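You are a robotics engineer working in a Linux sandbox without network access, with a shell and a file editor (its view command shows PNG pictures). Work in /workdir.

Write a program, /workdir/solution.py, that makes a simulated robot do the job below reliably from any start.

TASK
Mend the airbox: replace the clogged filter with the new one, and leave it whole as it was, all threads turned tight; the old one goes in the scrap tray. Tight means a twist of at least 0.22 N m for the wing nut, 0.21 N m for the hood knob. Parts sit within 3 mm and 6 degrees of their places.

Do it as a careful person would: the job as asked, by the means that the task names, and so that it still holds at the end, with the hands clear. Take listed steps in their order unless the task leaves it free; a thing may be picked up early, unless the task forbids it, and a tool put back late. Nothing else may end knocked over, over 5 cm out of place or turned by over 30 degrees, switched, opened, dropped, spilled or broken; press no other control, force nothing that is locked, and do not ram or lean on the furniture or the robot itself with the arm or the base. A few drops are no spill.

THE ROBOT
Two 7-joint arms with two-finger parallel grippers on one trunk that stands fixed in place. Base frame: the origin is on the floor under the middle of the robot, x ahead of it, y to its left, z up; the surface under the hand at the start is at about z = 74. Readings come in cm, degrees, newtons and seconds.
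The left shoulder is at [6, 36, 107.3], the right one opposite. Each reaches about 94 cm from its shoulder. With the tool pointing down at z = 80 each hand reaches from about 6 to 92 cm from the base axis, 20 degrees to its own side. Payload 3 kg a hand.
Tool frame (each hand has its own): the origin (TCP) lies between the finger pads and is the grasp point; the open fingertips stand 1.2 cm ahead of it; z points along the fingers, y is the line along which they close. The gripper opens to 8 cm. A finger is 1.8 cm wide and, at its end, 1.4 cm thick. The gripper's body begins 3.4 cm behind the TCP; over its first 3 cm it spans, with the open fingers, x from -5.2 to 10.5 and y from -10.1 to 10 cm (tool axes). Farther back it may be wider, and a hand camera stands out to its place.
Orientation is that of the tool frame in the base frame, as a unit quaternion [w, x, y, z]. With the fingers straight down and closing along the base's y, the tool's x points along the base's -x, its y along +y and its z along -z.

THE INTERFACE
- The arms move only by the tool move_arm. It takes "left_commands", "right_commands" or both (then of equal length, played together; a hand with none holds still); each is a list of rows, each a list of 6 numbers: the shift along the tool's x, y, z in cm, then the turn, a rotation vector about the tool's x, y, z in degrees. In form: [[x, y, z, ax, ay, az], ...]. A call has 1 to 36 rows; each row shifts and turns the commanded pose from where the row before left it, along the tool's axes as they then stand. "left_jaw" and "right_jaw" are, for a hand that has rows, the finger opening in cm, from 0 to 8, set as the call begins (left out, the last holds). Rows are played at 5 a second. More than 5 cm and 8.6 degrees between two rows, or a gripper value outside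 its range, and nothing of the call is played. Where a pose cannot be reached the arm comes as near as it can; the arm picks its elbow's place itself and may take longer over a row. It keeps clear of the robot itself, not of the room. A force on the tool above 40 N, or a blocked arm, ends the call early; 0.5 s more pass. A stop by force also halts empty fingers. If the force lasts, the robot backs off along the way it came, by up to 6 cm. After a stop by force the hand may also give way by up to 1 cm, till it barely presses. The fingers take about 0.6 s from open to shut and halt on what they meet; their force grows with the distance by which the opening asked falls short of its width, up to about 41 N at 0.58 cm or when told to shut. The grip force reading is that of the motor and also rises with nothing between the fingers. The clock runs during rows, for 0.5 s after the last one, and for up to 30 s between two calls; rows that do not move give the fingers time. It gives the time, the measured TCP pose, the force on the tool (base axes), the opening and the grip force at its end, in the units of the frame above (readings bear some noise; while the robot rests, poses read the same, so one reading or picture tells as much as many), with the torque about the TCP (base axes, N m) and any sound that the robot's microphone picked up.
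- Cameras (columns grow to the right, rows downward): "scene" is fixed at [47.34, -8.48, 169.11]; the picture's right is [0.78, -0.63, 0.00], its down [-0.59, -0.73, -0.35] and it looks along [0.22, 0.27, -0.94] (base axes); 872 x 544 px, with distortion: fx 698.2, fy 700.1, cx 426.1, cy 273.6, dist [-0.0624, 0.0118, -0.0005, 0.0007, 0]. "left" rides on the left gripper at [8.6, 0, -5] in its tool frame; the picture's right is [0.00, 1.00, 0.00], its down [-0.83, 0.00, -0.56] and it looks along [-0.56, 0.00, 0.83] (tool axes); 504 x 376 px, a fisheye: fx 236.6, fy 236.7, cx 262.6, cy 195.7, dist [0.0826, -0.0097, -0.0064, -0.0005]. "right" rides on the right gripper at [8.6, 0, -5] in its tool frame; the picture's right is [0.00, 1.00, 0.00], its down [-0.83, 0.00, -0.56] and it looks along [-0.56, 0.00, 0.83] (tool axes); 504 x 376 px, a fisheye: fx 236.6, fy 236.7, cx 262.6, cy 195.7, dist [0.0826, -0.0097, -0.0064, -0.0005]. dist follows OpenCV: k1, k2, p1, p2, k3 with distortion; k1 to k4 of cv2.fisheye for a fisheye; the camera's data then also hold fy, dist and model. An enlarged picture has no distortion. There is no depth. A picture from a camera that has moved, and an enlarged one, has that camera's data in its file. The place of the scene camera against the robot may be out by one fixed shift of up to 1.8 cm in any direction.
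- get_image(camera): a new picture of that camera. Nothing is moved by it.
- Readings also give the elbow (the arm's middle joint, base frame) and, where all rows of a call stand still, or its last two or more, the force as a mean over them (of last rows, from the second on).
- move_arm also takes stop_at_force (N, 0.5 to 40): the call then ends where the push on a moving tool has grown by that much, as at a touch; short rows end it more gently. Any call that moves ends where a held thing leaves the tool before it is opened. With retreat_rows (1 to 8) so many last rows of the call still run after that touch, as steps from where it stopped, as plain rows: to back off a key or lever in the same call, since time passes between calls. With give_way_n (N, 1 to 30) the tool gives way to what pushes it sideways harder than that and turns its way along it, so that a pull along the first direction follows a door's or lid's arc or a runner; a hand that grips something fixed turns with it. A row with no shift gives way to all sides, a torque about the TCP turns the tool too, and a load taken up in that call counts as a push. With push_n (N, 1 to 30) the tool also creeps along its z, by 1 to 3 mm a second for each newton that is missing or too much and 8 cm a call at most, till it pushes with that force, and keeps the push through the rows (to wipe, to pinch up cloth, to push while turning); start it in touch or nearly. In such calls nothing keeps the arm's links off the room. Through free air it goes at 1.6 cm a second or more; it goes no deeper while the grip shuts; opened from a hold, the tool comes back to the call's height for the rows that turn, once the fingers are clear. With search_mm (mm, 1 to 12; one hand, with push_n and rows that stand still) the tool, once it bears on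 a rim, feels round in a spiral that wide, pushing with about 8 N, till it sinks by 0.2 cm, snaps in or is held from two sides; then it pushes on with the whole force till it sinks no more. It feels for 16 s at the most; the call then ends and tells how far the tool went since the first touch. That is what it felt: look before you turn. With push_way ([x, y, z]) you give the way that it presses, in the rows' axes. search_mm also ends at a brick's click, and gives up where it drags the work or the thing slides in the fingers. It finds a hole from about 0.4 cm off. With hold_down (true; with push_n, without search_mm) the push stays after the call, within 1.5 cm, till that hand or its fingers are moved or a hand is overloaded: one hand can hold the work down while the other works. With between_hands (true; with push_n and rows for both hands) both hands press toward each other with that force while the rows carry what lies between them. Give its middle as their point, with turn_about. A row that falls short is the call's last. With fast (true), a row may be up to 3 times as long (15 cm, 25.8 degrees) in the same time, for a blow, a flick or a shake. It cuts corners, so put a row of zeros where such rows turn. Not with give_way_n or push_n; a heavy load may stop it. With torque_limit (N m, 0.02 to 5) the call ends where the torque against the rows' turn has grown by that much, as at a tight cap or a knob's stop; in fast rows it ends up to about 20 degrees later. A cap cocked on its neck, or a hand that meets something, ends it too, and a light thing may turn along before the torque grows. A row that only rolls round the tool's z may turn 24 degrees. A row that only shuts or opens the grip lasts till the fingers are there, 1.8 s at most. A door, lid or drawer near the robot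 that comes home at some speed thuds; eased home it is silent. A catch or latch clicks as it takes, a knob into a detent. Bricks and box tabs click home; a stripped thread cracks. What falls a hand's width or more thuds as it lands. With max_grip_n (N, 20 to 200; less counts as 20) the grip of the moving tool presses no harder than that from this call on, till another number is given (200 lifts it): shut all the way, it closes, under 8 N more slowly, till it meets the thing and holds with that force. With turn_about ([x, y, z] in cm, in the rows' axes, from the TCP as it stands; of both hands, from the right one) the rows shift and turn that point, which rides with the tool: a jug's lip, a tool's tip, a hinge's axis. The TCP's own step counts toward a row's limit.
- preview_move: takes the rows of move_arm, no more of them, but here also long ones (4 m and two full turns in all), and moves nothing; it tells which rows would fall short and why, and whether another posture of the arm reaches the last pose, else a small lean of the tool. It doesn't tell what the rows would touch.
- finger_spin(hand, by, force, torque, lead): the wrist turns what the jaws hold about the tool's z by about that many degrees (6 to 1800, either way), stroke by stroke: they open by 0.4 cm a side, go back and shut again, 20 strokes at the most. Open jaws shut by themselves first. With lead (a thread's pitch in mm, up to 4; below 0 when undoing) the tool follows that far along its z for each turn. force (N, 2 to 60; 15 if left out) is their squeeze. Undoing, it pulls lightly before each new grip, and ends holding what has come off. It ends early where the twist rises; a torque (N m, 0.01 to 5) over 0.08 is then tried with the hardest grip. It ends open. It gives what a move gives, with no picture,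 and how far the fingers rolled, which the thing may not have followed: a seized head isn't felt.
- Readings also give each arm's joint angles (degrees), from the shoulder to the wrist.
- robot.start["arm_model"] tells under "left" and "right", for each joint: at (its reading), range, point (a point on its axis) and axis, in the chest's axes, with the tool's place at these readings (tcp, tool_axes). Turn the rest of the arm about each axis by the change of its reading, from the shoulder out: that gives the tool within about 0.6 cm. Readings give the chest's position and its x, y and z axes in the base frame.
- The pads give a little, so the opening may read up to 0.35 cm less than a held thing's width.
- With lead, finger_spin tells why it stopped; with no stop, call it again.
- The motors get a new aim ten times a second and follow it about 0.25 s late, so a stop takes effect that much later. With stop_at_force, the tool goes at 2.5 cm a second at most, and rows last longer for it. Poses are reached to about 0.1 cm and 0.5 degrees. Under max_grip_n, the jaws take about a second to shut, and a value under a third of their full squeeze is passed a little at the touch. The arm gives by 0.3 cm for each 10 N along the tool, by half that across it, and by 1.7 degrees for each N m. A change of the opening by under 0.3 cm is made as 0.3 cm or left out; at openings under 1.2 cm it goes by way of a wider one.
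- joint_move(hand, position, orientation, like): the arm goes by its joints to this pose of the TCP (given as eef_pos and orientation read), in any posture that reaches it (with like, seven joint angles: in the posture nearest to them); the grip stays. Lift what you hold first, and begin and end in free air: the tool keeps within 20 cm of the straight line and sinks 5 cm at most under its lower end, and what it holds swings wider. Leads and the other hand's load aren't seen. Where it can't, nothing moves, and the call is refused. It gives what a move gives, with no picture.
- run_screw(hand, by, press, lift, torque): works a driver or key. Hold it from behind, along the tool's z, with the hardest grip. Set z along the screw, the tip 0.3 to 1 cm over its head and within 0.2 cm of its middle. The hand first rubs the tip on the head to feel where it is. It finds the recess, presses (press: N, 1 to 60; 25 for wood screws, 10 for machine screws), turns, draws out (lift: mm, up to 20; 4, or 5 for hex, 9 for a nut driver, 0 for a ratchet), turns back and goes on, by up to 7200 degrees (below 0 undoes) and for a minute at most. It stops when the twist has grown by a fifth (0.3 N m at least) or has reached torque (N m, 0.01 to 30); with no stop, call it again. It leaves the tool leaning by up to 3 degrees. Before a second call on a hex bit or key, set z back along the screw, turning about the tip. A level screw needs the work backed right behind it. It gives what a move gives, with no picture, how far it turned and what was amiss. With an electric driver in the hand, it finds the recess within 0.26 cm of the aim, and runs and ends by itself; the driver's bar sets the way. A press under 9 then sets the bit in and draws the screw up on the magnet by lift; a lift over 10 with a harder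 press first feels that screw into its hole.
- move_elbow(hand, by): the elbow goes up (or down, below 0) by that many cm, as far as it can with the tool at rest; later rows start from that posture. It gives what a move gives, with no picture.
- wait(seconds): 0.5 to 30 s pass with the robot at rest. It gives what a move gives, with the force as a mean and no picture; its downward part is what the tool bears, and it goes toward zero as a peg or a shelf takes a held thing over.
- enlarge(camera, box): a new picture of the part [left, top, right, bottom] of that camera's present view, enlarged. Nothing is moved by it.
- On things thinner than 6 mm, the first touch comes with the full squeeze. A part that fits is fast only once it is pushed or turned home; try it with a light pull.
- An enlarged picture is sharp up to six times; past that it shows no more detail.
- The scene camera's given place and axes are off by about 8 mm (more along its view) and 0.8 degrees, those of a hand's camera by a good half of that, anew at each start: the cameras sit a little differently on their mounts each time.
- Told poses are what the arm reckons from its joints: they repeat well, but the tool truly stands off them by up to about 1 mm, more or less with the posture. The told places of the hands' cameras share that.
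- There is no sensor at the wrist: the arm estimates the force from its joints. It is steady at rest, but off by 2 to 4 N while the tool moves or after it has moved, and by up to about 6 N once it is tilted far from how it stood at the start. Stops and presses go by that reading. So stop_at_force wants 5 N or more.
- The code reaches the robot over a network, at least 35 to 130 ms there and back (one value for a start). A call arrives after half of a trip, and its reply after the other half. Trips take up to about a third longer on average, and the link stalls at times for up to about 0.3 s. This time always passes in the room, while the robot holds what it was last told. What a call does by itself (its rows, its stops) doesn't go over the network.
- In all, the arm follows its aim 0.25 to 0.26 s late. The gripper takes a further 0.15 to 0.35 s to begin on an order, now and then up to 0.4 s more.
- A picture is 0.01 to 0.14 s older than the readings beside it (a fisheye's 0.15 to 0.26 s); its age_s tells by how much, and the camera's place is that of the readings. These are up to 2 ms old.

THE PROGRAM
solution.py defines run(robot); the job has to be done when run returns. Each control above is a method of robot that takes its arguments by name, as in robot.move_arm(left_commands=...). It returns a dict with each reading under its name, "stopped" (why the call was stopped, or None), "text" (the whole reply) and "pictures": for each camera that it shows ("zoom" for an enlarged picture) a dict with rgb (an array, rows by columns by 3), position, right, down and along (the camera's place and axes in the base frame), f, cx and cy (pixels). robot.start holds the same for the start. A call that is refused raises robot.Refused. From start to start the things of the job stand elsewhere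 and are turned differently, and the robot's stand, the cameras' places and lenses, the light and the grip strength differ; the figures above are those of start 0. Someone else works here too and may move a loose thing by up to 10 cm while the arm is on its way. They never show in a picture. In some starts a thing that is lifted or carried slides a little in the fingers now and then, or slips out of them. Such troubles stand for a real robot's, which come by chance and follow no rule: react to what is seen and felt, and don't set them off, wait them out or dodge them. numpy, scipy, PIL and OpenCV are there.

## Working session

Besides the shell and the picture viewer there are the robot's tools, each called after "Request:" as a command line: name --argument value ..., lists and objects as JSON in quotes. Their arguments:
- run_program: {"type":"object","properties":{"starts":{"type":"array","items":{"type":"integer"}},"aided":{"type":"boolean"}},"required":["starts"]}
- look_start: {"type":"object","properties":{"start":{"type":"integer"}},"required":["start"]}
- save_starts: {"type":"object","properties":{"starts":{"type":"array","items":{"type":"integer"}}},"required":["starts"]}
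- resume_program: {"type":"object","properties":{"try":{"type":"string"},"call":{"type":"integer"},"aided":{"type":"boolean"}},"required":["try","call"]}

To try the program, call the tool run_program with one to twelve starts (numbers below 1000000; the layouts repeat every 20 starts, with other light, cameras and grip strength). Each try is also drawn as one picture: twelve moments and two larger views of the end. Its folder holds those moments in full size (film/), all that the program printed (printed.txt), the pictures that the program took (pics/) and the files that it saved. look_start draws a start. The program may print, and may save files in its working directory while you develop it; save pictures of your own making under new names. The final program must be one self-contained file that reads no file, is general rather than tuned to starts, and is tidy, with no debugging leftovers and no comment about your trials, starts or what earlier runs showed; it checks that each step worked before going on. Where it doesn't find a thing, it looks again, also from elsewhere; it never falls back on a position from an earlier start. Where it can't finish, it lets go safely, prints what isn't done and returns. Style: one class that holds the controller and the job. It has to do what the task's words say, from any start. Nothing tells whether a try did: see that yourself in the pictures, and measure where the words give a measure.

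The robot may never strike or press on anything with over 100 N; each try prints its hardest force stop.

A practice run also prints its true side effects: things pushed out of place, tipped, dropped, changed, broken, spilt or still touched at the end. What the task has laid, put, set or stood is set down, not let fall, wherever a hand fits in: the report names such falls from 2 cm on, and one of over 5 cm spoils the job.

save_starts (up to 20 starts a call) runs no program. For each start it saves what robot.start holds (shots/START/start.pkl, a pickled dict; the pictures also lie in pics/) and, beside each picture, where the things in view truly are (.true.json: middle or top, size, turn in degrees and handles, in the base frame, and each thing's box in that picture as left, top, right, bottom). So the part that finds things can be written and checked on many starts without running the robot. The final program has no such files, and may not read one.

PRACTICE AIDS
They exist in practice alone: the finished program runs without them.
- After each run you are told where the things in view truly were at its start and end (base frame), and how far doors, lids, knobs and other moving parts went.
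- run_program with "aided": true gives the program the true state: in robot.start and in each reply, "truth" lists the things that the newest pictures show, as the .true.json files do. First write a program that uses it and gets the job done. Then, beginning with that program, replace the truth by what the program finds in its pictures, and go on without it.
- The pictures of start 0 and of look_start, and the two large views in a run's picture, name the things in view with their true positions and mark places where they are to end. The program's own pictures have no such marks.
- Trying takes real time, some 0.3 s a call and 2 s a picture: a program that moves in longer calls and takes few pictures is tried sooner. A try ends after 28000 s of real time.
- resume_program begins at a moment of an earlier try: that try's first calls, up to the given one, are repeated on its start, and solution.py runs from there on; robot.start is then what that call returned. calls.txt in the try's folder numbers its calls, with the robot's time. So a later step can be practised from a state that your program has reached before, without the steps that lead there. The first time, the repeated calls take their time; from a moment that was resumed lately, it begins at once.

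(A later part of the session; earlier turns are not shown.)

```bash
cd /workdir; cat src/b_vision.py
```

```text
# Pictures. A body is a (shape, pose) pair; a shot is a picture with its camera's pose and its edges.

def camera_pose(picture):
    left, _, right = np.linalg.svd(np.array([picture['right'], picture['down'], picture['along']]).T)
    pose = frame(picture['position'])
    pose[:3, :3] = left @ right
    return pose


def project(picture, camera, points):
    local = (points - camera[:3, 3]) @ camera[:3, :3]
    if picture.get('model') == 'fisheye':
        across = np.hypot(local[..., 0], local[..., 1]) + 1e-9
        angle = np.arctan2(across, local[..., 2])
        scale = angle * np.polyval([*picture['dist'][::-1], 1], angle ** 2) / across
    else:
        scale = 1 / np.maximum(local[..., 2], 1e-3)
    focal = [picture['f'], picture.get('fy', picture['f'])]
    return local[..., :2] * scale[..., None] * focal + [picture['cx'], picture['cy']]


def point_seen(picture, pixel, height):
    """Where the ray through a pixel of a whole picture meets a level plane."""
    lens = np.array([[picture['f'], 0, picture['cx']], [0, picture['fy'], picture['cy']], [0, 0, 1]])
    undistort = cv2.fisheye.undistortPoints if picture['model'] == 'fisheye' else cv2.undistortPoints
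    camera = camera_pose(picture)
    ray = camera[:3, :3] @ np.r_[undistort(np.array([[pixel]], float), lens, np.array(picture['dist'])).ravel(), 1]
    return camera[:3, 3] + ray * (height - camera[2, 3]) / ray[2]


def red_patches(picture):
    """The middles of the red patches in a picture, first those most surrounded by the green of the board."""
    red, green, blue = np.log(cv2.GaussianBlur(picture['rgb'].astype(np.float32), (0, 0), 1.5) + 12).transpose(2, 0, 1)
    count, labels, stats, middles = cv2.connectedComponentsWithStats(np.uint8((red - green > 0.5)
                                                                              & (blue - green > -0.3)))
    ranked = []
    for label in range(1, count):
        if stats[label, cv2.CC_STAT_AREA] >= 150:
            ring = (cv2.dilate(np.uint8(labels == label), np.ones((41, 41))) > 0) & (labels != label)
            ranked.append((np.mean((red - green)[ring] < -0.04), label))
    return [middles[label] for _, label in sorted(ranked, reverse=True)]


def colour_spots(picture, camera, grid, bodies, thing):
    """Places of a level grid where something of a thing's colour and size stands out, apart from known bodies."""
    rgb, cell = picture['rgb'], norm(grid[0, 1] - grid[0, 0])
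    free = np.uint8(rgb.max(2) > 3)
    for shape, pose in bodies:
        corners = np.clip(project(picture, camera, apply(pose, shape.hull)), -2000, 2000)
        cv2.fillConvexPoly(free, cv2.convexHull(corners.astype(np.int32)), 0)
    pixels = project(picture, camera, grid).astype(np.float32)
    plan = cv2.remap(rgb, pixels, None, cv2.INTER_LINEAR)
    seen = cv2.remap(cv2.erode(free, np.ones((5, 5))), pixels, None, cv2.INTER_NEAREST) > 0
    if not seen.any():
        return []
    plan[~seen] = np.median(plan[seen], axis=0)
    size = thing.shape.radius / cell
    ground = cv2.medianBlur(plan, 2 * int(min(2.5 * size, 70)) + 1)
    answer = cv2.GaussianBlur(seen * (np.log((plan + 20.0) / (ground + 20.0)) @ thing.colour), (0, 0), 0.35 * size)
    spots = []
    while len(spots) < 3 and answer.max() > 0.06:
        row, column = np.unravel_index(answer.argmax(), answer.shape)
        spots.append(grid[row, column])
        cv2.circle(answer, (int(column), int(row)), int(1.3 * size), 0, -1)
    return spots


def make_shot(picture, camera, screens):
    """Screens are bodies that hide things in this picture alone."""
    image = cv2.GaussianBlur(np.log(picture['rgb'].astype(np.float32) + 25), (0, 0), 1.1)
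    grey = image.mean(2, keepdims=True)
    image = np.dstack([grey, 1.5 * (image - grey)])
    dx, dy = cv2.Sobel(image, -1, 1, 0) / 8, cv2.Sobel(image, -1, 0, 1) / 8
    xx, xy, yy = (dx * dx).sum(2), (dx * dy).sum(2), (dy * dy).sum(2)
    angle, strength = np.arctan2(2 * xy, xx - yy) / 2, 1e4 * np.sqrt(np.hypot(2 * xy, xx - yy))
    lines = cv2.Canny(np.int16(strength * np.cos(angle)), np.int16(strength * np.sin(angle)), 70, 140, L2gradient=True)
    distances = [cv2.distanceTransform(np.uint8((lines == 0) | (np.cos(2 * angle - k * np.pi / 6) < 0.8)),
                                       cv2.DIST_L2, 3) for k in range(12)]
    return SimpleNamespace(picture=picture, camera=camera, screens=screens, tensor=np.dstack([xx, xy, yy]),
                           distances=np.array(distances), size=np.array(xx.shape[::-1]))


def hidden(eye, points, bodies):
    """Which of the points lie behind a face of one of the bodies."""
    covered = np.zeros(len(points), bool)
    for shape, pose in bodies:
        start = apply(inv(pose), eye)
        rays, quads = apply(inv(pose), points) - start, shape.quads - start
        depth = (quads[:, 0] * shape.normals).sum(1)
        front = depth < 0
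        walls = np.cross(np.roll(quads[front], -1, 1), quads[front]).reshape(-1, 3)
        through = ((rays @ walls.T).reshape(len(rays), front.sum(), 4) > -1e-9).all(2)
        rays = rays * (1 - 0.06 / norm(rays, axis=1, keepdims=True))
        covered |= (through & (rays @ shape.normals[front].T < depth[front])).any(1)
    return covered


def outline(shot, shape, pose, others, gap):
    """Points, `gap` pixels apart, on the edges of a shape that a shot should show; rims count more than creases."""
    eye = shot.camera[:3, 3]
    front = ((apply(inv(pose), eye) - shape.edges[:, :1]) * shape.sides).sum(2) > 0
    rim = front[:, 0] != front[:, 1]
    shown = rim | front.all(1) & shape.sharp
    edges, rim = apply(pose, shape.edges[shown]), rim[shown]
    run = np.diff(project(shot.picture, shot.camera, edges), axis=1)[:, 0]
    lengths = np.minimum(norm(run, axis=1), 800) + 1e-9
    along = np.arange(gap / 2, lengths.sum(), gap)
    index = np.searchsorted(np.cumsum(lengths), along)
    share = ((np.cumsum(lengths)[index] - along) / lengths[index])[:, None]
    points = edges[index, 0] * share + edges[index, 1] * (1 - share)
    pixels = project(shot.picture, shot.camera, points)
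    normals = run[index, ::-1] * [1, -1] / (norm(run[index], axis=1, keepdims=True) + 1e-9)
    seen = (pixels > 3).all(1) & (pixels < shot.size - 4).all(1)
    seen[seen] = ~hidden(eye, points[seen], [(shape, pose), *others, *shot.screens])
    return SimpleNamespace(points=points[seen], pixels=pixels[seen], normals=normals[seen],
                           weights=np.where(rim[index][seen], 1, 0.4),
                           grain=max(1, shot.picture['f'] / norm(apply(pose, shape.centre) - eye) / 50))


def best_change(shots, shape, guess, pivot, others, changes):
    """Of many changes of a pose, the one that brings its outline nearest to like edges, and how near (0 to 1)."""
    turns = Rotation.from_rotvec(changes[:, 3:], degrees=True).as_matrix()
    merit = np.zeros(len(changes))
    for shot in shots:
        line = outline(shot, shape, changed(guess, pivot, changes[0]), others, 10)
        if len(line.points) < 6:
            continue
        points = apply(inv(pivot @ nudge(changes[0])), line.points) @ turns.transpose(0, 2, 1) + changes[:, None, :3]
        pixels = project(shot.picture, inv(pivot) @ shot.camera, points)
        blur = 2 + 0.12 * np.median(norm(pixels - pixels[0], axis=2))
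        columns, rows = np.clip(np.round(pixels).astype(int), 0, shot.size - 1).transpose(2, 0, 1)
        way = np.round(np.arctan2(line.normals[:, 1], line.normals[:, 0]) * 12 / np.pi).astype(int) % 12
        merit += 1 / (1 + (shot.distances[way, rows, columns] / blur) ** 2) @ line.weights / line.weights.sum()
    return merit.max() / len(shots), changes[merit.argmax()]


def edge_misses(shot, line, blur):
    """How far the picture's edge lies from each outline point, the weight of that, and how well all match."""
    if np.sum(line.weights == 1) < 6:
        return np.zeros(len(line.points)), np.zeros(len(line.points)), 0
    blur = blur * line.grain
    steps = np.arange(-int(3 * blur) - 2, int(3 * blur) + 3)
    probes = np.float32(line.pixels[:, None] + steps[:, None] * line.normals[:, None])
    xx, xy, yy = cv2.remap(shot.tensor, probes, None, cv2.INTER_LINEAR).transpose(2, 0, 1)
    nx, ny = line.normals.T[..., None]
    across = xx * nx * nx + 2 * xy * nx * ny + yy * ny * ny
    strength = np.sqrt(np.maximum(across - 4 * (xx + yy - across), 0))
    before, middle, after = strength[:, :-2], strength[:, 1:-1], strength[:, 2:]
    place = steps[1:-1] + np.clip((after - before) / np.maximum(4 * middle - 2 * before - 2 * after, 1e-9), -0.5, 0.5)
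    pull = (middle > before) * (middle >= after) * middle ** 2 / (middle ** 2 + 0.012 ** 2)
    pull = pull * np.exp(-0.5 * (place / blur) ** 2)
    total = pull.sum(1)
    return ((pull * place).sum(1) / (total + 1e-9), line.weights * total / (total + 0.25) / (12 * blur ** 2),
            pull.max(1)[line.weights == 1].mean())


def edge_slopes(shot, line, pivot):
    """How each outline point moves across its edge as the shape shifts and turns in the axes of a pivot."""
    moved = [project(shot.picture, shot.camera, apply(changed(np.eye(4), pivot, 1e-3 * unit), line.points))
             for unit in np.eye(6)]
    return 1e3 * ((np.array(moved) - line.pixels) * line.normals).sum(2).T


def polish(shots, shape, guess, pivot, others, spread, change):
    """Least squares fit of an outline, from a change that is nearly right; gives the match (0 to 1) and the pose."""
    for blur in (5, 3.5, 2.5, 2, 1.5, 1.5):
        stiffness, matches = np.diag(1 / np.square(spread)), []
        push = -stiffness @ change
        for shot in shots:
            line = outline(shot, shape, changed(guess, pivot, change), others, 6)
            slopes = edge_slopes(shot, line, frame(change[:3] @ pivot[:3, :3].T) @ pivot)
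            misses, weights, match = edge_misses(shot, line, blur)
            stiffness += slopes.T @ (slopes * weights[:, None])
            push += slopes.T @ (misses * weights)
            matches.append(match)
        change = change + np.linalg.solve(stiffness, push)
    return np.mean(matches), changed(guess, pivot, change)


def fit(shots, shape, guesses, spread, others, pivot=None):
    """The best match of a shape near any of the guessed poses, and its pose.

    Spread is the likely error of a guess as shift and turn: in the base's axes about the shape's centre, or in
    those of a given pivot.
    """
    chance, span = np.random.default_rng(0), 2.5 * np.array(spread)
    trials = [SimpleNamespace(guess=guess, pivot=frame(apply(guess, shape.centre)) if pivot is None else pivot,
                              change=np.zeros(6)) for guess in guesses]
    for scale, count, keep in ((1, 2000, 12), (0.3, 600, 6), (0.1, 400, 3)):
        for trial in trials:
            steps = np.r_[np.zeros((1, 6)), scale * span * chance.uniform(-1, 1, (count, 6))]
            trial.merit, trial.change = best_change(shots, shape, trial.guess, trial.pivot, others,
                                                    np.clip(trial.change + steps, -span, span))
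        trials = sorted(trials, key=lambda trial: -trial.merit)[:keep]
    return max((polish(shots, shape, trial.guess, trial.pivot, others, spread, trial.change) for trial in trials),
               key=lambda result: result[0])


def hood_screens(pose):
    """What hides parts of the hood on the closed airbox."""
    return [(KNOB, pose @ frame((0, 0, 7.9))), (BASE, pose @ frame((0, 0, -4.2)))]


def calibrate(shots, guess, height_spread):
    """How a camera sits off its told place, and the hood's pose, from shots of the closed airbox from all sides."""
    spread = np.array([0.4, 0.4, 0.4, 0.45, 0.45, 0.45, 2, 2, height_spread, 0.3, 0.3, 5])
    pivot = frame(apply(guess, HOOD.centre))
    seen = [fit([shot], HOOD, [guess], (1, 1, 0.7, 0.5, 0.5, 2), []) for shot in shots]

    def misses(change):
        points = apply(changed(guess, pivot, change[6:]), HOOD.hull[::2])
        return np.concatenate([change / spread] + [
            (project(shot.picture, shot.camera @ nudge(change[:6]), points)
             - project(shot.picture, shot.camera, apply(pose, HOOD.hull[::2]))).ravel() * match / 6
            for shot, (match, pose) in zip(shots, seen)])

    change = least_squares(misses, np.zeros(12), loss='soft_l1').x
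    for blur in (4, 3, 2, 1.5, 1.5):
        stiffness, matches, pose = np.diag(1 / spread ** 2), [], changed(guess, pivot, change[6:])
        push = -stiffness @ change
        for told in shots:
            shot = SimpleNamespace(**{**vars(told), 'camera': told.camera @ nudge(change[:6])})
            line = outline(shot, HOOD, pose, hood_screens(pose), 6)
            slopes = np.c_[-edge_slopes(shot, line, shot.camera), edge_slopes(shot, line, pivot)]
            errors, weights, match = edge_misses(shot, line, blur)
            stiffness += slopes.T @ (slopes * weights[:, None])
            push += slopes.T @ (errors * weights)
            matches.append(match)
        change = change + np.linalg.solve(stiffness, push)
    return np.mean(matches), nudge(change[:6]), changed(guess, pivot, change[6:])
```

```bash
cd /workdir; sed -n 1,420p src/c_job.py
```

```text
# The job

BOARD_TOP = 75.4            # about; the true height is felt
STUD_TIP = 13.0             # above the board
LEAFLET_FOOT, LEAFLET_SLOPE = 12, 0.47  # behind the airbox
SHOULDER = np.array([6, 36, 107.3])
YAW_WINDOW = 122            # the wrist turns this far to either side of its middle
GOOD_MATCH = 0.42
TIGHT = 0.55                # N m as read, which is up to 0.2 off
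TOUCH = 6                   # N
ATTEMPTS = 10

DARK, BRIGHT, RED, YELLOW, BLUE = np.array([[-0.33, -0.33, -0.33], [0.8, 0.4, 0.4], [0.6, -0.4, -0.2],
                                            [0.5, 0.1, -0.6], [-0.6, -0.3, 0.3]])


def make_thing(name, shape, colour, seat=0, period=180, width=0, opening=0, grip=0, lean=0, ahead=0,
               thread_top=None, pitch=0):
    """Seat and thread_top are heights of its foot on the airbox. It looks the same after a turn by period.

    It is held across its y, `grip` above its foot and `ahead` toward the camera, with the tool at that lean.
    """
    return SimpleNamespace(pose=None, **locals())


class AirboxJob:
    def __init__(self, robot):
        self.robot = robot
        self.readings = robot.start
        self.right, self.left = self.hands = [self.make_hand('right', 1), self.make_hand('left', -1)]
        self.board = frame((0, 0, BOARD_TOP))
        self.base_seen_by = None
        self.base = make_thing('airbox base', BASE, DARK)
        self.tray = make_thing('scrap tray', TRAY, BLUE)
        self.knob = make_thing('hood knob', KNOB, DARK, seat=12.1, period=60, width=2.93, opening=5, grip=1.45,
                               thread_top=12.6, pitch=0.08)
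        self.hood = make_thing('hood', HOOD, RED, seat=4.2, width=5.77, opening=8, grip=5.8)
        self.nut = make_thing('wing nut', NUT, YELLOW, seat=10.0, width=3.28, opening=5, grip=1.42,
                              thread_top=10.55, pitch=0.09)
        self.plate = make_thing('retaining plate', PLATE, BRIGHT, seat=8.4, width=1.9, opening=4, grip=2.0)
        self.old, self.new = (make_thing(name, FILTER, colour, seat=4.2, width=4.34, opening=6.5, grip=3.7, lean=-25,
                                         ahead=1.2) for name, colour in (('old filter', DARK), ('new filter', YELLOW)))
        self.things = [self.base, self.tray, self.knob, self.hood, self.nut, self.plate, self.old, self.new]

    def run(self):
        steps = [('find the airbox', self.survey),
                 ('find the scrap tray', self.find, self.tray),
                 ('find the new filter', self.find, self.new),
                 *[(f'take off the {part.name}', self.set_aside, part)
                   for part in (self.knob, self.hood, self.nut, self.plate)],
                 ('put the old filter in the tray', self.scrap),
                 *[(f'fit the {part.name}', self.mount, part) for part in (self.new, self.plate, self.nut)],
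                 ('tighten the wing nut', self.tighten, self.nut),
                 *[(f'fit the {part.name}', self.mount, part) for part in (self.hood, self.knob)],
                 ('tighten the hood knob', self.tighten, self.knob),
                 ('check that the old filter is still in the tray', self.scrap)]
        try:
            while steps:
                self.persist(*steps[0])
                steps.pop(0)
            print('Done: the airbox has its new filter and is closed tight; the old filter is in the tray.')
        except (RuntimeError, self.robot.Refused) as trouble:
            print(f'Stopped: {trouble}. Not done:', ', '.join(step[0] for step in steps))
        self.withdraw()

    def persist(self, words, step, *arguments):
        """Repeat a step until it reports that it sees its work done."""
        for _ in range(ATTEMPTS):
            try:
                if step(*arguments):
                    return
            except InterruptedError as trouble:
                print(f'Trying again to {words}: {trouble}.')
        raise RuntimeError(f'could not {words}')

    def withdraw(self):
        """Set down what is still held and take both hands clear."""
        for hand in self.hands:
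            for action in (self.set_down, self.park):
                try:
                    action(hand)
                except (InterruptedError, RuntimeError, self.robot.Refused) as trouble:
                    print(f'The {hand.name} hand could not withdraw: {trouble}.')

    # Steps

    def survey(self):
        """Find the airbox, and learn from it how the hand cameras sit and how high the board is."""
        guess = self.sight_hood()
        hands = sorted(self.hands, key=lambda hand: -norm(hand.shoulder - guess[:3, 3]))
        orbits = [self.orbit(hand, guess) for hand in hands]
        match, _, pose = calibrate(orbits[-1], guess, 1)
        if match < GOOD_MATCH:
            raise InterruptedError('the hood was not seen clearly')
        pose = frame([*pose[:2, 3], self.feel_hood_top(hands[-1], pose) - 7.9], yaw_of(pose))
        for hand, shots in zip(hands, orbits):
            match, error, seen = calibrate(shots, pose, 0.02)
            if match < GOOD_MATCH:
                raise InterruptedError(f'the {hand.name} camera did not show the hood clearly')
            hand.camera_error = hand.camera_error @ error
        self.base.pose = frame(seen[:3, 3] - [0, 0, self.hood.seat], yaw_of(seen))
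        self.board = frame(self.base.pose[:3, 3], wrap(yaw_of(seen) + 90, 180))
        for part in (self.old, self.plate, self.nut, self.hood, self.knob):
            part.pose = self.base.pose @ frame((0, 0, part.seat))
        return True

    def set_aside(self, part):
        return self.bring(part, self.free_places, self.stands_aside)

    def scrap(self):
        if not self.holder(self.old):
            self.find(self.tray)
        return self.bring(self.old, self.tray_places, self.lies_in_tray)

    def mount(self, part):
        return self.bring(part, self.seat_places, self.sits_on_airbox)

    def tighten(self, part):
        if not self.mount(part):
            return False
        hand = self.nearest_hand(self.base.pose[:3, 3])
        room = self.height(part) - part.seat
        felt_tight = self.screw_down(hand, part, 360 * room / part.pitch + 900)
        self.find(part)
        return felt_tight and self.sits_on_airbox(part) and self.height(part) < part.seat + 0.17

    def bring(self, part, places, arrived):
        """Look whether a part has arrived; if not, take it to one of the places."""
        hand = self.holder(part)
        if not hand:
            self.find(part)
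            if arrived(part):
                return True
            hand, grasp = self.plan(part, places(part)) or self.plan(part, self.free_places(part)) or (None, None)
            if not hand:
                raise InterruptedError(f'no hand can take the {part.name} as it lies')
            if places == self.seat_places and self.base_seen_by is not hand:
                self.locate_base(hand, self.views(hand, self.base))
            if part.thread_top and self.on_stud(part):
                self.unscrew(hand, part)
            else:
                self.pick(hand, part, grasp)
            self.lift(hand)
        goal = self.best_place(hand, places(part))
        if goal is None:
            self.set_down(hand)
        else:
            self.place(hand, goal)
        return False

    # Where things are and where they may go

    def holder(self, part):
        return next((hand for hand in self.hands if hand.load is part), None)

    def standing(self, *apart):
        """The things whose places are known, apart from some and from those in the hands."""
        return [thing for thing in self.things
                if thing.pose is not None and not self.holder(thing) and not any(thing is other for other in apart)]

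    def bodies_near(self, thing, place):
        return [(other.shape, other.pose) for other in self.standing(thing) if norm(other.pose[:2, 3] - place[:2]) < 16]

    def height(self, part):
        return part.pose[2, 3] - self.board[2, 3]

    def over_airbox(self, pose):
        return norm(pose[:2, 3] - self.base.pose[:2, 3]) < 2.5 and pose[2, 3] > self.board[2, 3] + 3

    def on_stud(self, part):
        return (norm(offset(self.base.pose, part.pose)[:2]) < 0.4 and tilt_of(part.pose) < 20
                and part.seat - 0.4 < self.height(part) < STUD_TIP - 0.15)

    def sits_on_airbox(self, part):
        if part.thread_top:
            return self.on_stud(part) and self.height(part) < part.thread_top + 0.25 and tilt_of(part.pose) < 8
        return (norm(offset(self.base.pose, part.pose)[:2]) < 0.27 and abs(self.height(part) - part.seat) < 0.2
                and abs(wrap(yaw_of(part.pose) - yaw_of(self.base.pose), 180)) < 5 and tilt_of(part.pose) < 3)

    def stands_aside(self, part):
        return tilt_of(part.pose) < 5 and self.height(part) < 0.6 and norm(offset(self.base.pose, part.pose)[:2]) > 6

    def lies_in_tray(self, part):
        points = apply(inv(self.tray.pose) @ part.pose, part.shape.hull)
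        return np.all(np.abs(points[:, :2]) < [6.7, 5.2]) and points[:, 2].min() < 0.8

    def seat_places(self, part):
        turns = range(0, 360, 30 if part.thread_top else 180)
        return [self.base.pose @ frame((0, 0, part.thread_top or part.seat), turn) for turn in turns]

    def tray_places(self, part):
        return [self.tray.pose @ frame((0, 0, 0.4), turn) for turn in range(0, 360, 30)]

    def free_places(self, part):
        """Upright poses on the board, near the airbox but with room round them for a hand."""
        def crowding(spot):
            total = 0.1 * norm(spot - self.base.pose[:3, 3])
            for other in self.standing(part):
                big = [thing.shape is HOOD or thing.shape is FILTER for thing in (part, other)]
                wanted = 19 if self.hood is part or self.hood is other else 14 if any(big) else 8.5
                if other is self.base or self.over_airbox(other.pose):
                    wanted = (17 if big[0] else 11) * (other is self.base)
                elif other is self.tray:
                    wanted = 8 + 1.3 * part.shape.radius
                total += max(0, wanted - norm(spot[:2] - other.pose[:2, 3]))
            return total

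        spots = [apply(self.board, np.array([x, y, 0])) for x in (-11.5, -6, 0) for y in np.arange(-25, 26, 2.5)]
        spots = [spot for spot in spots if norm(spot - self.base.pose[:3, 3]) > 9]
        return [frame(spot, turn) for spot in sorted(spots, key=crowding)[:8] for turn in range(0, 360, 30)]

    # Choosing hands and grasps

    def nearest_hand(self, place):
        return min(self.hands, key=lambda hand: norm(hand.shoulder - place))

    def middle_yaw(self, hand, place):
        x, y = place[:2] - hand.shoulder[:2]
        return np.degrees(np.arctan2(y, x)) + 45 * hand.side

    def aim_for(self, hand, tool):
        return aim_of(tool, self.middle_yaw(hand, tool[:3, 3]))

    def stretch(self, hand, tool):
        """How much nearer the tool would have to be for the arm to reach it."""
        x, y, z = apply(inv(tool), hand.shoulder)
        return np.hypot(z + 20.7, np.hypot(x, y) - 8.8) - 71.3

    def effort(self, hand, tool, part, pose):
        """How awkward it is for a hand to hold a part with the tool at this pose; infinite where it cannot."""
        aim = self.aim_for(hand, tool)
        twist = abs(aim[3] - self.middle_yaw(hand, aim))
        stretch = max(self.stretch(hand, tool),
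                      self.stretch(hand, tool_pose(at_height(aim, self.clear_height(tool, part, pose)))))
        if stretch > 0 or twist > YAW_WINDOW:
            return np.inf
        x, _, z = apply(inv(self.board) @ tool, hand_corners(part.opening)).T
        if z.min() < min(0, pose[2, 3] - self.board[2, 3]) + 0.05:
            return np.inf
        gap = np.min((z + 1.4 - LEAFLET_SLOPE * (x - LEAFLET_FOOT))[x > LEAFLET_FOOT], initial=3)
        near = [thing for thing in self.standing(part) if not (self.over_airbox(pose) and (
            thing is self.base or self.over_airbox(thing.pose)))]
        if near:
            points = np.vstack([apply(thing.pose, thing.shape.points) for thing in near])
            gap = min(gap, hand_gaps(tool, part.opening, points).min())
        if gap < 0.25:
            return np.inf
        return 2 * max(0, 2 - gap) + 0.2 * max(0, stretch + 8) + 0.01 * abs(aim[3]) + 0.02 * (abs(aim[4]) + abs(aim[5]))

    def grasps(self, part):
        """Tool poses in the part's axes, the usual ones first."""
        for lean in (part.lean, part.lean + 25, part.lean - 15):
            for turn in range(0, 360, part.period):
                grasp = frame(yaw=turn) @ tool_pose([-part.ahead, 0, part.grip, 0, lean, 0])
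                yield 3 * (lean != part.lean), grasp

    def rank_places(self, hand, part, grasp, places):
        """(effort, pose) of the easiest of the places; those early in the list are preferred."""
        best = np.inf, None
        for index, pose in enumerate(places):
            if 0.01 * index < best[0] and self.fits_hand(part, grasp, pose):
                effort = 0.01 * index + self.effort(hand, pose @ grasp, part, pose)
                best = (effort, pose) if effort < best[0] else best
        return best

    def fits_hand(self, part, grasp, pose):
        """Whether the palm keeps clear of the stud."""
        tip = apply(self.base.pose, np.array([[0, 0, STUD_TIP]]))
        return not self.over_airbox(pose) or hand_gaps(pose @ grasp, part.opening, tip)[2:].min() > 0

    def plan(self, part, places):
        """The hand and grasp that take a part to one of the places most easily, or None."""
        best = np.inf, None
        for hand in self.hands:
            for effort, grasp in self.grasps(part):
                effort += self.effort(hand, part.pose @ grasp, part, part.pose)
                if effort < best[0] and self.fits_hand(part, grasp, part.pose):
                    effort += self.rank_places(hand, part, grasp, places)[0]
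                    best = (effort, (hand, grasp)) if effort < best[0] else best
        return best[1]

    def best_place(self, hand, places):
        return self.rank_places(hand, hand.load, inv(hand.held), places)[1]

    # Handling

    def pick(self, hand, part, grasp):
        aim = self.aim_for(hand, part.pose @ grasp)
        top = self.board[2, 3] + STUD_TIP if self.over_airbox(part.pose) else 0
        self.travel(hand, at_height(aim, max(top, highest(part.shape, part.pose)) + 3), part.opening)
        match, pose = fit([self.look(hand, part)], part.shape, [part.pose], (0.3, 0.3, 0.05, 0.5, 0.5, 3),
                          self.bodies_near(part, aim))
        if match < 0.75 * GOOD_MATCH or norm(pose[:3, 3] - part.pose[:3, 3]) > 0.35:
            raise InterruptedError(f'the {part.name} is no longer where it was')
        self.approach(hand, aim)
        self.grip(hand, part, part.width)

    def approach(self, hand, aim):
        if self.move(hand, aim, pace=0.4, stop_at_force=TOUCH + 2) and hand.aim[2] > aim[2] + 0.3:
            raise InterruptedError('the hand touched something on its way down')

    def grip(self, hand, part, width):
        if abs(self.set_jaws(hand, 0) - width) > 0.3:
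            self.set_jaws(hand, part.opening)
            raise InterruptedError(f'the fingers did not close squarely on the {part.name}')
        held = inv(self.measured(hand)) @ part.pose
        held[1, 3] -= apply(held, part.shape.centre)[1]
        hand.load, hand.held, hand.width = part, held, self.reading(hand, 'grip_width')

    def release(self, hand):
        part, hand.load = hand.load, None
        part.pose = self.measured(hand) @ hand.held
        self.set_jaws(hand, part.opening)

    def lift(self, hand):
        """Draw the held part straight up until it is clear of the stud and of all else."""
        pose = self.measured(hand) @ hand.held
        if self.over_airbox(pose):
            self.base_seen_by = None
        height = self.clear_height(self.measured(hand), hand.load, pose)
        self.move(hand, at_height(hand.aim, height), pace=0.6 if self.over_airbox(pose) else 2)

    def check_hold(self, hand):
        """See how the part sits in the fingers."""
        part, tool = hand.load, self.measured(hand)
        part.pose = tool @ hand.held
        shot = self.look(hand, part)
        for scale in (1, 3):
            spread = 0.2 * scale, 0.04, 0.2 * scale, 1, 4 * scale, 1
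            match, pose = fit([shot], part.shape, [part.pose], spread, self.bodies_near(part, tool[:3, 3]), tool)
            if match > GOOD_MATCH:
                hand.held = inv(tool) @ pose
                return

    def place(self, hand, goal):
        """Lower the held part onto a pose by feel and let go."""
        part = hand.load
        seating = self.over_airbox(goal)
        aim = self.aim_for(hand, goal @ inv(hand.held))
        start = self.board[2, 3] + STUD_TIP + 1.2 - goal[2, 3] if seating else 4
        self.travel(hand, at_height(aim, aim[2] + start))
        for shift in ((0, 0), (0, 0), (0.12, 0), (-0.12, 0), (0, 0.12), (0, -0.12)):
            self.check_hold(hand)
            aim = self.aim_for(hand, frame((*shift, 0)) @ goal @ inv(hand.held))
            self.move(hand, at_height(aim, max(hand.aim[2], aim[2] + 0.8)), pace=0.5)
            if hand.aim[2] < aim[2] + 2 or not self.move(hand, at_height(aim, aim[2] + 1.8), pace=0.4,
                                                         stop_at_force=TOUCH):
                self.move(hand, at_height(aim, aim[2] - 0.6), pace=0.15, stop_at_force=TOUCH)
            short = self.measured(hand)[2, 3] - aim[2]
            threaded = seating and part.thread_top and goal[2, 3] + short < self.board[2, 3] + STUD_TIP - 0.5
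            if short < 0.22 or threaded or not seating and short < 0.6:
                self.release(hand)
                return
            self.move(hand, at_height(hand.aim, hand.aim[2] + 0.9), pace=0.3)
        self.lift(hand)
        self.set_down(hand)
        raise InterruptedError(f'the {part.name} did not go home')

    def set_down(self, hand):
        if hand.load:
            goal = self.best_place(hand, self.free_places(hand.load))
            if goal is None:
                raise RuntimeError(f'there is no room to set down the {hand.load.name}')
            self.place(hand, goal)

    # Threads

    def grip_to_turn(self, hand, part, way):
        """Take a part on its thread at the start of a stroke (way 1 undoes, -1 tightens); gives the stroke's end.

        Near its seat the wing nut is taken by the hub, which bears more twist than the wing tips.
        """
        by_hub = part is self.nut and self.height(part) < part.seat + 0.2
        middle = self.middle_yaw(hand, self.base.pose[:3, 3])
        first = middle - way * YAW_WINDOW
        yaw = first + way * ((way * (yaw_of(part.pose) + 90 * by_hub - first)) % part.period)
        aim = np.r_[part.pose[:2, 3], part.pose[2, 3] + part.grip, yaw, 0, 0]
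        if norm(hand.aim[:3] - aim[:3]) > 0.6:
            self.travel(hand, at_height(aim, self.board[2, 3] + STUD_TIP + 3.5), part.opening)
            self.approach(hand, aim)
        else:
            self.move(hand, aim)
        self.grip(hand, part, 1.4 if by_hub else part.width)
        return middle + way * YAW_WINDOW

    def twist(self, hand, yaw, spin=20, **limits):
        """Turn the held part to a yaw of the hand, rising or sinking with its thread; gives the angle turned."""
        part, before = hand.load, hand.aim[3]
        foot = self.height(part)
        rise = np.clip(foot + (yaw - before) / 360 * part.pitch, min(foot, part.seat), max(foot, part.thread_top)) - foot
        self.move(hand, np.r_[part.pose[:2, 3], hand.aim[2] + rise, yaw, 0, 0], spin=spin, **limits)
        turned = hand.aim[3] - before
        part.pose = frame([*part.pose[:2, 3], part.pose[2, 3] + rise * turned / (yaw - before + 1e-9)],
                          yaw_of(part.pose) + turned)
        return turned

    def end_stroke(self, hand):
        part, hand.load = hand.load, None
        self.set_jaws(hand, part.opening)

    def unscrew(self, hand, part):
        """Turn a part off its thread and keep hold of it."""
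        to_go = 360 * max(part.thread_top - self.height(part), 0) / part.pitch + 360
        while to_go > -1500:
            to_go -= self.twist(hand, self.grip_to_turn(hand, part, 1))
            if to_go <= 0 and self.comes_free(hand, self.hood if part is self.knob else self.plate):
                return
            self.end_stroke(hand)
        raise InterruptedError(f'the {part.name} does not come off its thread')

    def comes_free(self, hand, below):
        """Lift the held part a little; if the part below rises with it, lower it again."""
        start, heights = hand.aim, []
        for rise in (0, 0.5):
            self.move(hand, at_height(start, start[2] + rise), pace=0.15)
            others = self.bodies_near(below, start) + [(hand.load.shape, self.measured(hand) @ hand.held)]
            _, pose = fit([self.look(hand, below)], below.shape, [below.pose], (0.1, 0.1, 0.25, 0.3, 0.3, 2), others)
            heights.append(pose[2, 3])
        if heights[1] - heights[0] < 0.17:
```

```bash
cd /workdir; sed -n 420,900p src/c_job.py; cat src/d_dev.py
```

```text
        if heights[1] - heights[0] < 0.17:
            return True
        self.move(hand, start, pace=0.15)
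        return False

    def screw_down(self, hand, part, most):
        """Turn a part down its thread, by `most` degrees at most; tells whether the twist rose to tight."""
        while most > 0:
            end = self.grip_to_turn(hand, part, -1)
            near_seat = self.height(part) < part.seat + 0.2
            most += self.twist(hand, end, spin=8 if near_seat else 20, torque_limit=0.45)
            while hand.aim[3] > end + 7 and self.reading(hand, 'torque')[2] < TIGHT:
                most += self.twist(hand, hand.aim[3] - 7)
            tight = self.reading(hand, 'torque')[2] >= TIGHT
            self.end_stroke(hand)
            if tight:
                return True
        return False

    # Seeing

    def picture(self, camera):
        self.call('wait', seconds=0.5)
        return self.call('get_image', camera=camera)['pictures'][camera]

    def fingers(self, hand):
        tool, half = self.measured(hand), self.reading(hand, 'grip_width') / 2
        return [(FINGER, tool @ frame(yaw=turn) @ frame((0, half, 0))) for turn in (0, 180)]

    def zoom(self, hand, centre, radius):
        """An enlarged shot of a ball's worth of space."""
        self.call('wait', seconds=0.5)
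        camera = self.measured(hand) @ hand.mount @ hand.camera_error
        pixels = project(hand.lens, camera, centre + radius * np.r_[camera[:3, :2].T, -camera[:3, :2].T])
        size = np.array(hand.lens['rgb'].shape[1::-1]) - 1
        half = np.clip(np.ptp(pixels, axis=0).max() / 2, 42, size[1] // 2)
        middle = np.clip((pixels.min(0) + pixels.max(0)) / 2, half, size - half)
        box = [int(edge) for edge in np.r_[middle - half, middle + half]]
        picture = self.call('enlarge', camera=hand.name, box=box)['pictures']['zoom']
        told = self.measured(hand) @ hand.mount
        return make_shot(picture, told @ hand.camera_error @ inv(told) @ camera_pose(picture), self.fingers(hand))

    def look(self, hand, thing):
        return self.zoom(hand, apply(thing.pose, thing.shape.centre), thing.shape.radius + 1.2)

    def above(self, hand, place, height, yaw):
        """An aim over a place, or as near to that as the arm reaches."""
        aim = np.r_[place[:2], self.board[2, 3] + height, yaw, 0, 0]
        back = hand.shoulder[:2] - aim[:2]
        aim[:2] += back / norm(back) * 1.1 * max(0, self.stretch(hand, tool_pose(aim)) + 1)
        return aim

    def views(self, hand, thing):
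        """Two shots of a thing from different sides, from where it is least hidden."""
        centre = apply(thing.pose, thing.shape.centre)
        points, others = apply(thing.pose, thing.shape.points), self.bodies_near(thing, centre)
        middle = self.middle_yaw(hand, centre)
        aims = [self.above(hand, centre, 17.5, yaw) for yaw in range(-225, 226, 45) if abs(yaw - middle) < YAW_WINDOW]
        costs = [np.mean(hidden((tool_pose(aim) @ hand.mount)[:3, 3], points, others)) + abs(aim[3]) / 400
                 for aim in aims]
        pair = min(((a, b) for a, b in itertools.combinations(range(len(aims)), 2) if 2 <= b - a <= 4),
                   key=lambda pair: costs[pair[0]] + costs[pair[1]])
        shots = []
        for index in sorted(pair, key=lambda index: abs(aims[index][3] - hand.aim[3])):
            self.travel(hand, aims[index], 8)
            shots.append(self.look(hand, self.base if self.over_airbox(thing.pose) else thing))
        return shots

    def recognise(self, thing, shots, guesses, spread):
        """Fit a thing to shots and note its pose if it matches well; a thing that is nearly level is taken as level."""
        others = self.bodies_near(thing, guesses[0][:3, 3])
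        match, pose = fit(shots, thing.shape, guesses, spread, others)
        if match < GOOD_MATCH:
            return False
        if thing.shape is FILTER and tilt_of(pose) > 90:
            pose = pose @ frame((0, 0, 4.6), roll=180)
        if tilt_of(pose) < 2.5:
            level = frame(apply(pose, thing.shape.centre) - thing.shape.centre, yaw_of(pose))
            _, pose = fit(shots, thing.shape, [level], (0.1, 0.1, 0.1, 0.01, 0.01, 1), others)
        thing.pose = pose
        return True

    def locate_base(self, hand, shots):
        if self.recognise(self.base, shots, [self.base.pose], (0.2, 0.2, 0.1, 1, 1, 1.5)):
            self.base_seen_by = hand

    def confirm(self, thing):
        """Look for a thing round its last known pose."""
        hand = self.nearest_hand(thing.pose[:3, 3])
        shots = self.views(hand, thing)
        guesses = [thing.pose @ frame(yaw=turn) for turn in range(0, thing.period, 20)]
        found = self.recognise(thing, shots, guesses, (0.5, 0.5, 0.4, 3, 3, 6))
        if self.over_airbox(thing.pose):
            self.locate_base(hand, shots)
        return found

    def find(self, thing):
        """Note where a thing is now: where it was last, or else anywhere on and round the board."""
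        if thing.pose is not None and self.confirm(thing):
            return True
        last = self.board[:3, 3] if thing.pose is None else thing.pose[:3, 3]
        stations = [apply(self.board, np.array([x, y, 0])) for x in (-12, 0) for y in (-20, 0, 20)]
        for station in sorted(stations, key=lambda station: norm(station + [8, 0, 0] - last)):
            hand = self.nearest_hand(station)
            self.travel(hand, self.above(hand, station, 28, 0), 8)
            for spot in self.likely_spots(hand, thing):
                guesses = [frame(spot, turn) @ pose for turn in range(0, 360, 24)
                           for pose in ([np.eye(4)] if thing is self.tray else resting_poses(thing.shape))]
                spread = 0.5 + 0.1 * thing.shape.radius
                shot = self.zoom(hand, spot + [0, 0, thing.shape.centre[2]], thing.shape.radius + 3 * spread)
                if self.recognise(thing, [shot], guesses, (spread, spread, 0.1, 3, 3, 6)):
                    if self.confirm(thing):
                        return True
                    break
        raise InterruptedError(f'the {thing.name} was not found')

    def likely_spots(self, hand, thing):
        picture = self.picture(hand.name)
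        x, y = np.meshgrid(np.arange(-26, 14, 0.25), np.arange(-40, 40, 0.25))
        rise = np.array([0, 0, min(thing.shape.centre[2], 3)])
        grid = apply(self.board, np.dstack([x, y, 0 * x])) + rise
        bodies = [(other.shape, other.pose) for other in self.standing(thing)] + self.fingers(hand)
        return [spot - rise for spot in colour_spots(picture, camera_pose(picture) @ hand.camera_error, grid, bodies,
                                                     thing)]

    def sight_hood(self):
        """The rough pose of the hood, from any camera that shows it."""
        foot = self.board[2, 3] + self.hood.seat
        for camera in ('scene', 'right', 'left'):
            picture = self.picture(camera)
            for pixel in red_patches(picture)[:3]:
                place = point_seen(picture, pixel, foot + 4.5)
                hand = max(self.hands, key=lambda hand: norm(hand.shoulder - place))
                if self.stretch(hand, tool_pose([*place, 0, 0, 0])) > 15:
                    continue
                self.travel(hand, self.above(hand, place, 28, 0), 8)
                guesses = [frame([*place[:2], foot], turn) for turn in range(0, 180, 20)]
                match, pose = fit([self.zoom(hand, place, 11)], HOOD, guesses, (1.6, 1.6, 0.6, 0.5, 0.5, 5), [])
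                if match > GOOD_MATCH:
                    return frame([*pose[:2, 3], foot], yaw_of(pose))
        for hand in self.hands:
            self.park(hand)
        raise InterruptedError('no camera shows the hood')

    def orbit(self, hand, pose):
        """Shots of the hood from all sides, at two heights."""
        centre, shots = apply(pose, HOOD.centre), []
        toward = hand.shoulder - centre
        place = centre + 4 * toward / norm(toward)
        for turn, height in ((-115, 27), (-60, 20), (0, 27), (60, 20), (115, 24)):
            self.travel(hand, self.above(hand, place, height, self.middle_yaw(hand, place) + turn * hand.side), 8)
            shots.append(self.zoom(hand, centre, 8.5))
        return shots

    def feel_hood_top(self, hand, pose):
        """The height of the hood's top, touched with a fingertip on either side of the knob."""
        middle = self.middle_yaw(hand, pose[:3, 3])
        aim = np.r_[pose[:2, 3], pose[2, 3] + 7.9 + 1.2, middle + wrap(yaw_of(pose) + 90 - middle, 180), 0, 0]
        self.travel(hand, at_height(aim, aim[2] + 4.5), 4.8)
        if not self.move(hand, at_height(aim, aim[2] - 2.5), pace=0.2, stop_at_force=TOUCH):
            raise InterruptedError('the hood was not felt')
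        return self.measured(hand)[2, 3] - 1.2

    # Moving

    def make_hand(self, name, side):
        hand = SimpleNamespace(name=name, side=side, shoulder=SHOULDER * [1, -side, 1], load=None, held=None, width=0,
                               camera_error=np.eye(4), lens=self.robot.start['pictures'][name])
        hand.ordered = self.measured(hand)
        hand.aim = self.aim_for(hand, hand.ordered)
        hand.mount = inv(hand.ordered) @ camera_pose(hand.lens)
        return hand

    def call(self, control, **arguments):
        reply = getattr(self.robot, control)(**arguments)
        if 'left_eef_pos' in reply:
            self.readings = reply
        return reply

    def reading(self, hand, name):
        return self.readings[f'{hand.name}_{name}']

    def measured(self, hand):
        pose = frame(self.reading(hand, 'eef_pos'))
        pose[:3, :3] = Rotation.from_quat(np.roll(self.reading(hand, 'orientation'), -1)).as_matrix()
        return pose

    def set_jaws(self, hand, opening):
        self.call('move_arm', **{f'{hand.name}_commands': [[0] * 6], f'{hand.name}_jaw': opening})
        return self.reading(hand, 'grip_width')

    def move(self, hand, aim, pace=3.5, spin=8, opening=None, **limits):
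        """Go straight to an aim, by `pace` cm and `spin` degrees a row at most; tells whether a limit stopped it."""
        start, change = hand.aim, aim - hand.aim
        count = np.ceil(max(norm(change[:3]) / pace, norm(change[3:]) / spin, 1))
        if norm(change[:3]) > 0.07 * count or norm(start[4:]) + norm(aim[4:]) > 0.4:
            count = max(count, np.ceil(norm(change[3:]) / 8))
        if opening is not None:
            limits[f'{hand.name}_jaw'] = opening
        way = start + np.outer(np.arange(1, count + 1) / count, change)
        for first in range(0, len(way), 36):
            rows = []
            for hand.aim in way[first:first + 36]:
                rows.append(np.round(offset(hand.ordered, tool_pose(hand.aim)), 2).tolist())
                hand.ordered = hand.ordered @ nudge(rows[-1])
            stopped = self.call('move_arm', **{f'{hand.name}_commands': rows}, **limits)['stopped']
            tool = self.measured(hand)
            missed = norm(offset(tool, hand.ordered) / [1, 1, 1, 4, 4, 4]) > 1.2
            if stopped or missed:
                turn = Rotation.from_matrix(tool[:3, :3])
                nearest = min([start, *way], key=lambda point: (
                    turn.inv() * Rotation.from_matrix(tool_pose(point)[:3, :3])).magnitude())
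                hand.ordered, hand.aim = tool, aim_of(tool, nearest[3])
            if hand.load and ('left the tool' in str(stopped) or self.reading(hand, 'grip_width') < hand.width - 0.7):
                part = hand.load
                self.release(hand)
                raise InterruptedError(f'the {part.name} slipped out of the fingers')
            if stopped and any(limit in limits for limit in ('stop_at_force', 'torque_limit')):
                return True
            if stopped or missed:
                raise InterruptedError(f'the {hand.name} arm did not get through ({stopped or "it fell short"})')
        return False

    def clear_height(self, tool, part=None, pose=None):
        """The height of the TCP at which a hand in this attitude, and a part in it, pass over everything."""
        top = max([self.board[2, 3] + STUD_TIP] + [highest(thing.shape, thing.pose) for thing in self.standing(part)])
        bottom = apply(tool, hand_corners(8))[:, 2].min()
        if part:
            bottom = min(bottom, lowest(part.shape, pose))
        return top + 1.2 + tool[2, 3] - bottom

    def rise(self, hand, *aims):
        """Go straight up to where the hand can pass over everything on its way to the aims; gives that height."""
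        tools = [tool_pose(aim) for aim in (hand.aim, *aims)]
        height = max(self.clear_height(tool, hand.load, tool @ hand.held if hand.load else None) for tool in tools)
        if hand.aim[2] < height - 0.3:
            self.move(hand, at_height(hand.aim, height), pace=2)
        return height

    def park(self, hand):
        aim = np.array([40, -45 * hand.side, 108, 0, 0, 0.0])
        if norm(hand.aim - aim) > 3:
            self.rise(hand, aim)
            self.move(hand, aim)

    def travel(self, hand, aim, opening=None):
        """With the other hand out of the way, pass over everything to an aim and feel the way down to it."""
        self.park(self.left if hand is self.right else self.right)
        height = max(self.rise(hand, aim), aim[2])
        self.move(hand, at_height(aim, height), pace=2.5 if hand.load else 3.5, opening=opening)
        if height > aim[2] + 0.01 and self.move(hand, aim, pace=0.5, stop_at_force=TOUCH + 4):
            raise InterruptedError('the hand touched something on its way down')


def run(robot):
    AirboxJob(robot).run()


# ---- development wrapper ----
import pickle, time, os, sys, traceback
np.set_printoptions(precision=2, suppress=True, linewidth=220)
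TN={'hood':'red airbox hood','retaining plate':'filter retaining plate','old filter':'clogged filter'}
LOGF=open('dev.txt','w'); MOVF=open('moves.txt','w')
def say(*a):
    print(*a,file=LOGF,flush=True)
_fit=fit
FITS=[]
def fit(shots,shape,guesses,spread,others,pivot=None):
    m,p=_fit(shots,shape,guesses,spread,others,pivot)
    name=[k for k,v in globals().items() if v is shape and k.isupper()][0]
    FITS.append(dict(shots=[s.i for s in shots],shape=name,guesses=guesses,spread=spread,pivot=pivot,match=m,pose=p,
        others=[([k for k,v in globals().items() if v is s and k.isupper()][0],T) for s,T in others],caller=sys._getframe(1).f_code.co_name))
    say('      fit#%d'%(len(FITS)-1),FITS[-1]['caller'],name,FITS[-1]['shots'],'m %.2f'%m,p[:3,3],'yaw %.1f tilt %.1f'%(yaw_of(p),tilt_of(p)))
    return m,p
class Dev(AirboxJob):
    def __init__(s,robot):
        s.truth={}; s.log=[]; s.n=0; s.depth=0; s.t0=time.time()
        if RESUME:
            d=pickle.load(open(RESUME,'rb')); s.__dict__.update(d); s.robot=robot; s.log=[]; s.readings=robot.start if 'left_eef_pos' in robot.start else s.readings
            for t in s.things: t.shape=globals()[t.shape]
            ref=AirboxJob.__new__(AirboxJob)
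        else: super().__init__(robot); s.stepno=0
        s.skip=s.stepno; s.stepno=0
    def call(s,control,**kw):
        r=super().call(control,**kw); s.n+=1
        for t in r.get('truth',[]) or []:
            if 'centre' in t: s.truth[t['name']]=t
        if r.get('stopped'): say('      stop:',r['stopped'][:110])
        if 'sound' in str(r.get('text')) or 'thud' in str(r.get('text')) or 'crack' in str(r.get('text')): say('      TEXT',[l for l in r['text'].split('\n') if 'sound' in l or 'thud' in l or 'crack' in l])
        return r
    def keep(s,pic,**kw):
        pic=dict(pic); pic['png']=cv2.imencode('.jpg',pic.pop('rgb'),[1,97,cv2.IMWRITE_JPEG_SAMPLING_FACTOR,cv2.IMWRITE_JPEG_SAMPLING_FACTOR_444])[1]
        s.log.append(dict(pic=pic,truth=dict(s.truth),tag=sys._getframe(2).f_code.co_name+'<'+sys._getframe(3).f_code.co_name,**kw)); return len(s.log)-1
    def zoom(s,hand,c,r):
        sh=super().zoom(hand,c,r); sh.i=s.keep(sh.picture,camera=sh.camera,hand=hand.name,tool=s.measured(hand),w=s.reading(hand,'grip_width'),err=hand.camera_error); return sh
    def picture(s,cam):
        p=super().picture(cam); h=[h for h in s.hands if h.name==cam]
        s.keep(p,hand=cam,board=s.board,things={t.name:t.pose for t in s.things},**(dict(camera=camera_pose(p)@h[0].camera_error,tool=s.measured(h[0]),w=s.reading(h[0],'grip_width')) if h else {})); return p
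    def err(s,thing,pose=None):
        t=s.truth.get(TN.get(thing.name,thing.name)); pose=thing.pose if pose is None else pose
        if not t or pose is None: return ''
        hh=apply(pose,np.array([0,0,t['size'][2]/2]))
        return 'err %s yaw %.0f tilt %.0f/%d'%(hh-t['centre'],wrap(yaw_of(pose)-t['yaw']-(90 if thing is s.nut else 0),thing.period),tilt_of(pose),t['tilt'])
    def stamp(s): return '[%d %.0fs %.0fr]'%(s.n,s.readings['t'],time.time()-s.t0)
    def snapshot(s,name):
        shapes=[t.shape for t in s.things]
        for t in s.things: t.shape=[k for k,v in globals().items() if v is t.shape and k.isupper()][0]
        pickle.dump({k:v for k,v in s.__dict__.items() if k not in('robot','log','t0')},open('state_%s.pkl'%name,'wb'))
        for t,sh in zip(s.things,shapes): t.shape=sh
    def persist(s,words,step,*a):
        if s.stepno<s.skip: s.stepno+=1; return
        if s.stepno>=STOP: raise RuntimeError('dev stop')
        def once(*a):
            s.snapshot('%04d'%s.n); say(s.stamp(),'STEP',s.stepno,words)
            try: return step(*a)
            except InterruptedError as e: say(s.stamp(),'  !!',e); raise
            finally: s.save()
        super().persist(words,once,*a); s.stepno+=1
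    def save(s): pickle.dump(s.log,open('log.pkl','wb')); pickle.dump(FITS,open('fits.pkl','wb'))
    def find(s,t):
        r=super().find(t); say('   found',t.name,t.pose[:3,3]-s.board[:3,3],s.err(t),'| base',s.err(s.base) if s.over_airbox(t.pose) else ''); return r
    def survey(s):
        r=super().survey(); say('   survey',s.base.pose[:3,3],yaw_of(s.base.pose),s.err(s.hood),*[offset(np.eye(4),h.camera_error) for h in s.hands]); return r
    def feel_hood_top(s,h,p):
        z=super().feel_hood_top(h,p); say('   touch',z,'guess',p[2,3]+7.9,s.reading(h,'wrist_force')); return z
    def grip(s,h,part,w):
        e=s.measured(h)[:3,3]-h.aim[:3]
        try: super().grip(h,part,w)
        finally: say('   grip',h.name,part.name,h.aim,'e',e,'w',s.reading(h,'grip_width'),'h %.2f'%s.height(part))
    def check_hold(s,h):
        before=h.held; super().check_hold(h); say('   hold',h.load.name,'change',offset(np.eye(4),h.held@inv(before)),s.err(h.load,s.measured(h)@h.held))
    def release(s,h):
        say('   release',h.load.name,h.aim,(s.measured(h)@h.held)[:3,3]-s.base.pose[:3,3],'F',s.reading(h,'wrist_force')); super().release(h)
    def move(s,h,aim,**kw):
        a=h.aim
        try: return super().move(h,aim,**kw)
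        finally: print(s.n,h.name,sys._getframe(1).f_code.co_name,bool(h.load),'d',aim-a,'e',s.measured(h)[:3,3]-h.aim[:3],offset(h.ordered,s.measured(h))[3:],'stop' if s.readings['stopped'] else '',s.reading(h,'wrist_force'),s.reading(h,'joint angles')[6],file=MOVF,flush=True)
    def twist(s,h,yaw,**kw):
        r=super().twist(h,yaw,**kw); say('      twist %.0f'%r,'Tz',s.reading(h,'torque')[2],'F',s.reading(h,'wrist_force'),'w',s.reading(h,'grip_width')); return r
RESUME=None; STOP=99
def run(robot):
    d=Dev(robot)
    try: d.run()
    except Exception: say(traceback.format_exc()); raise
    finally: say(d.stamp(),'END'); d.save()
```

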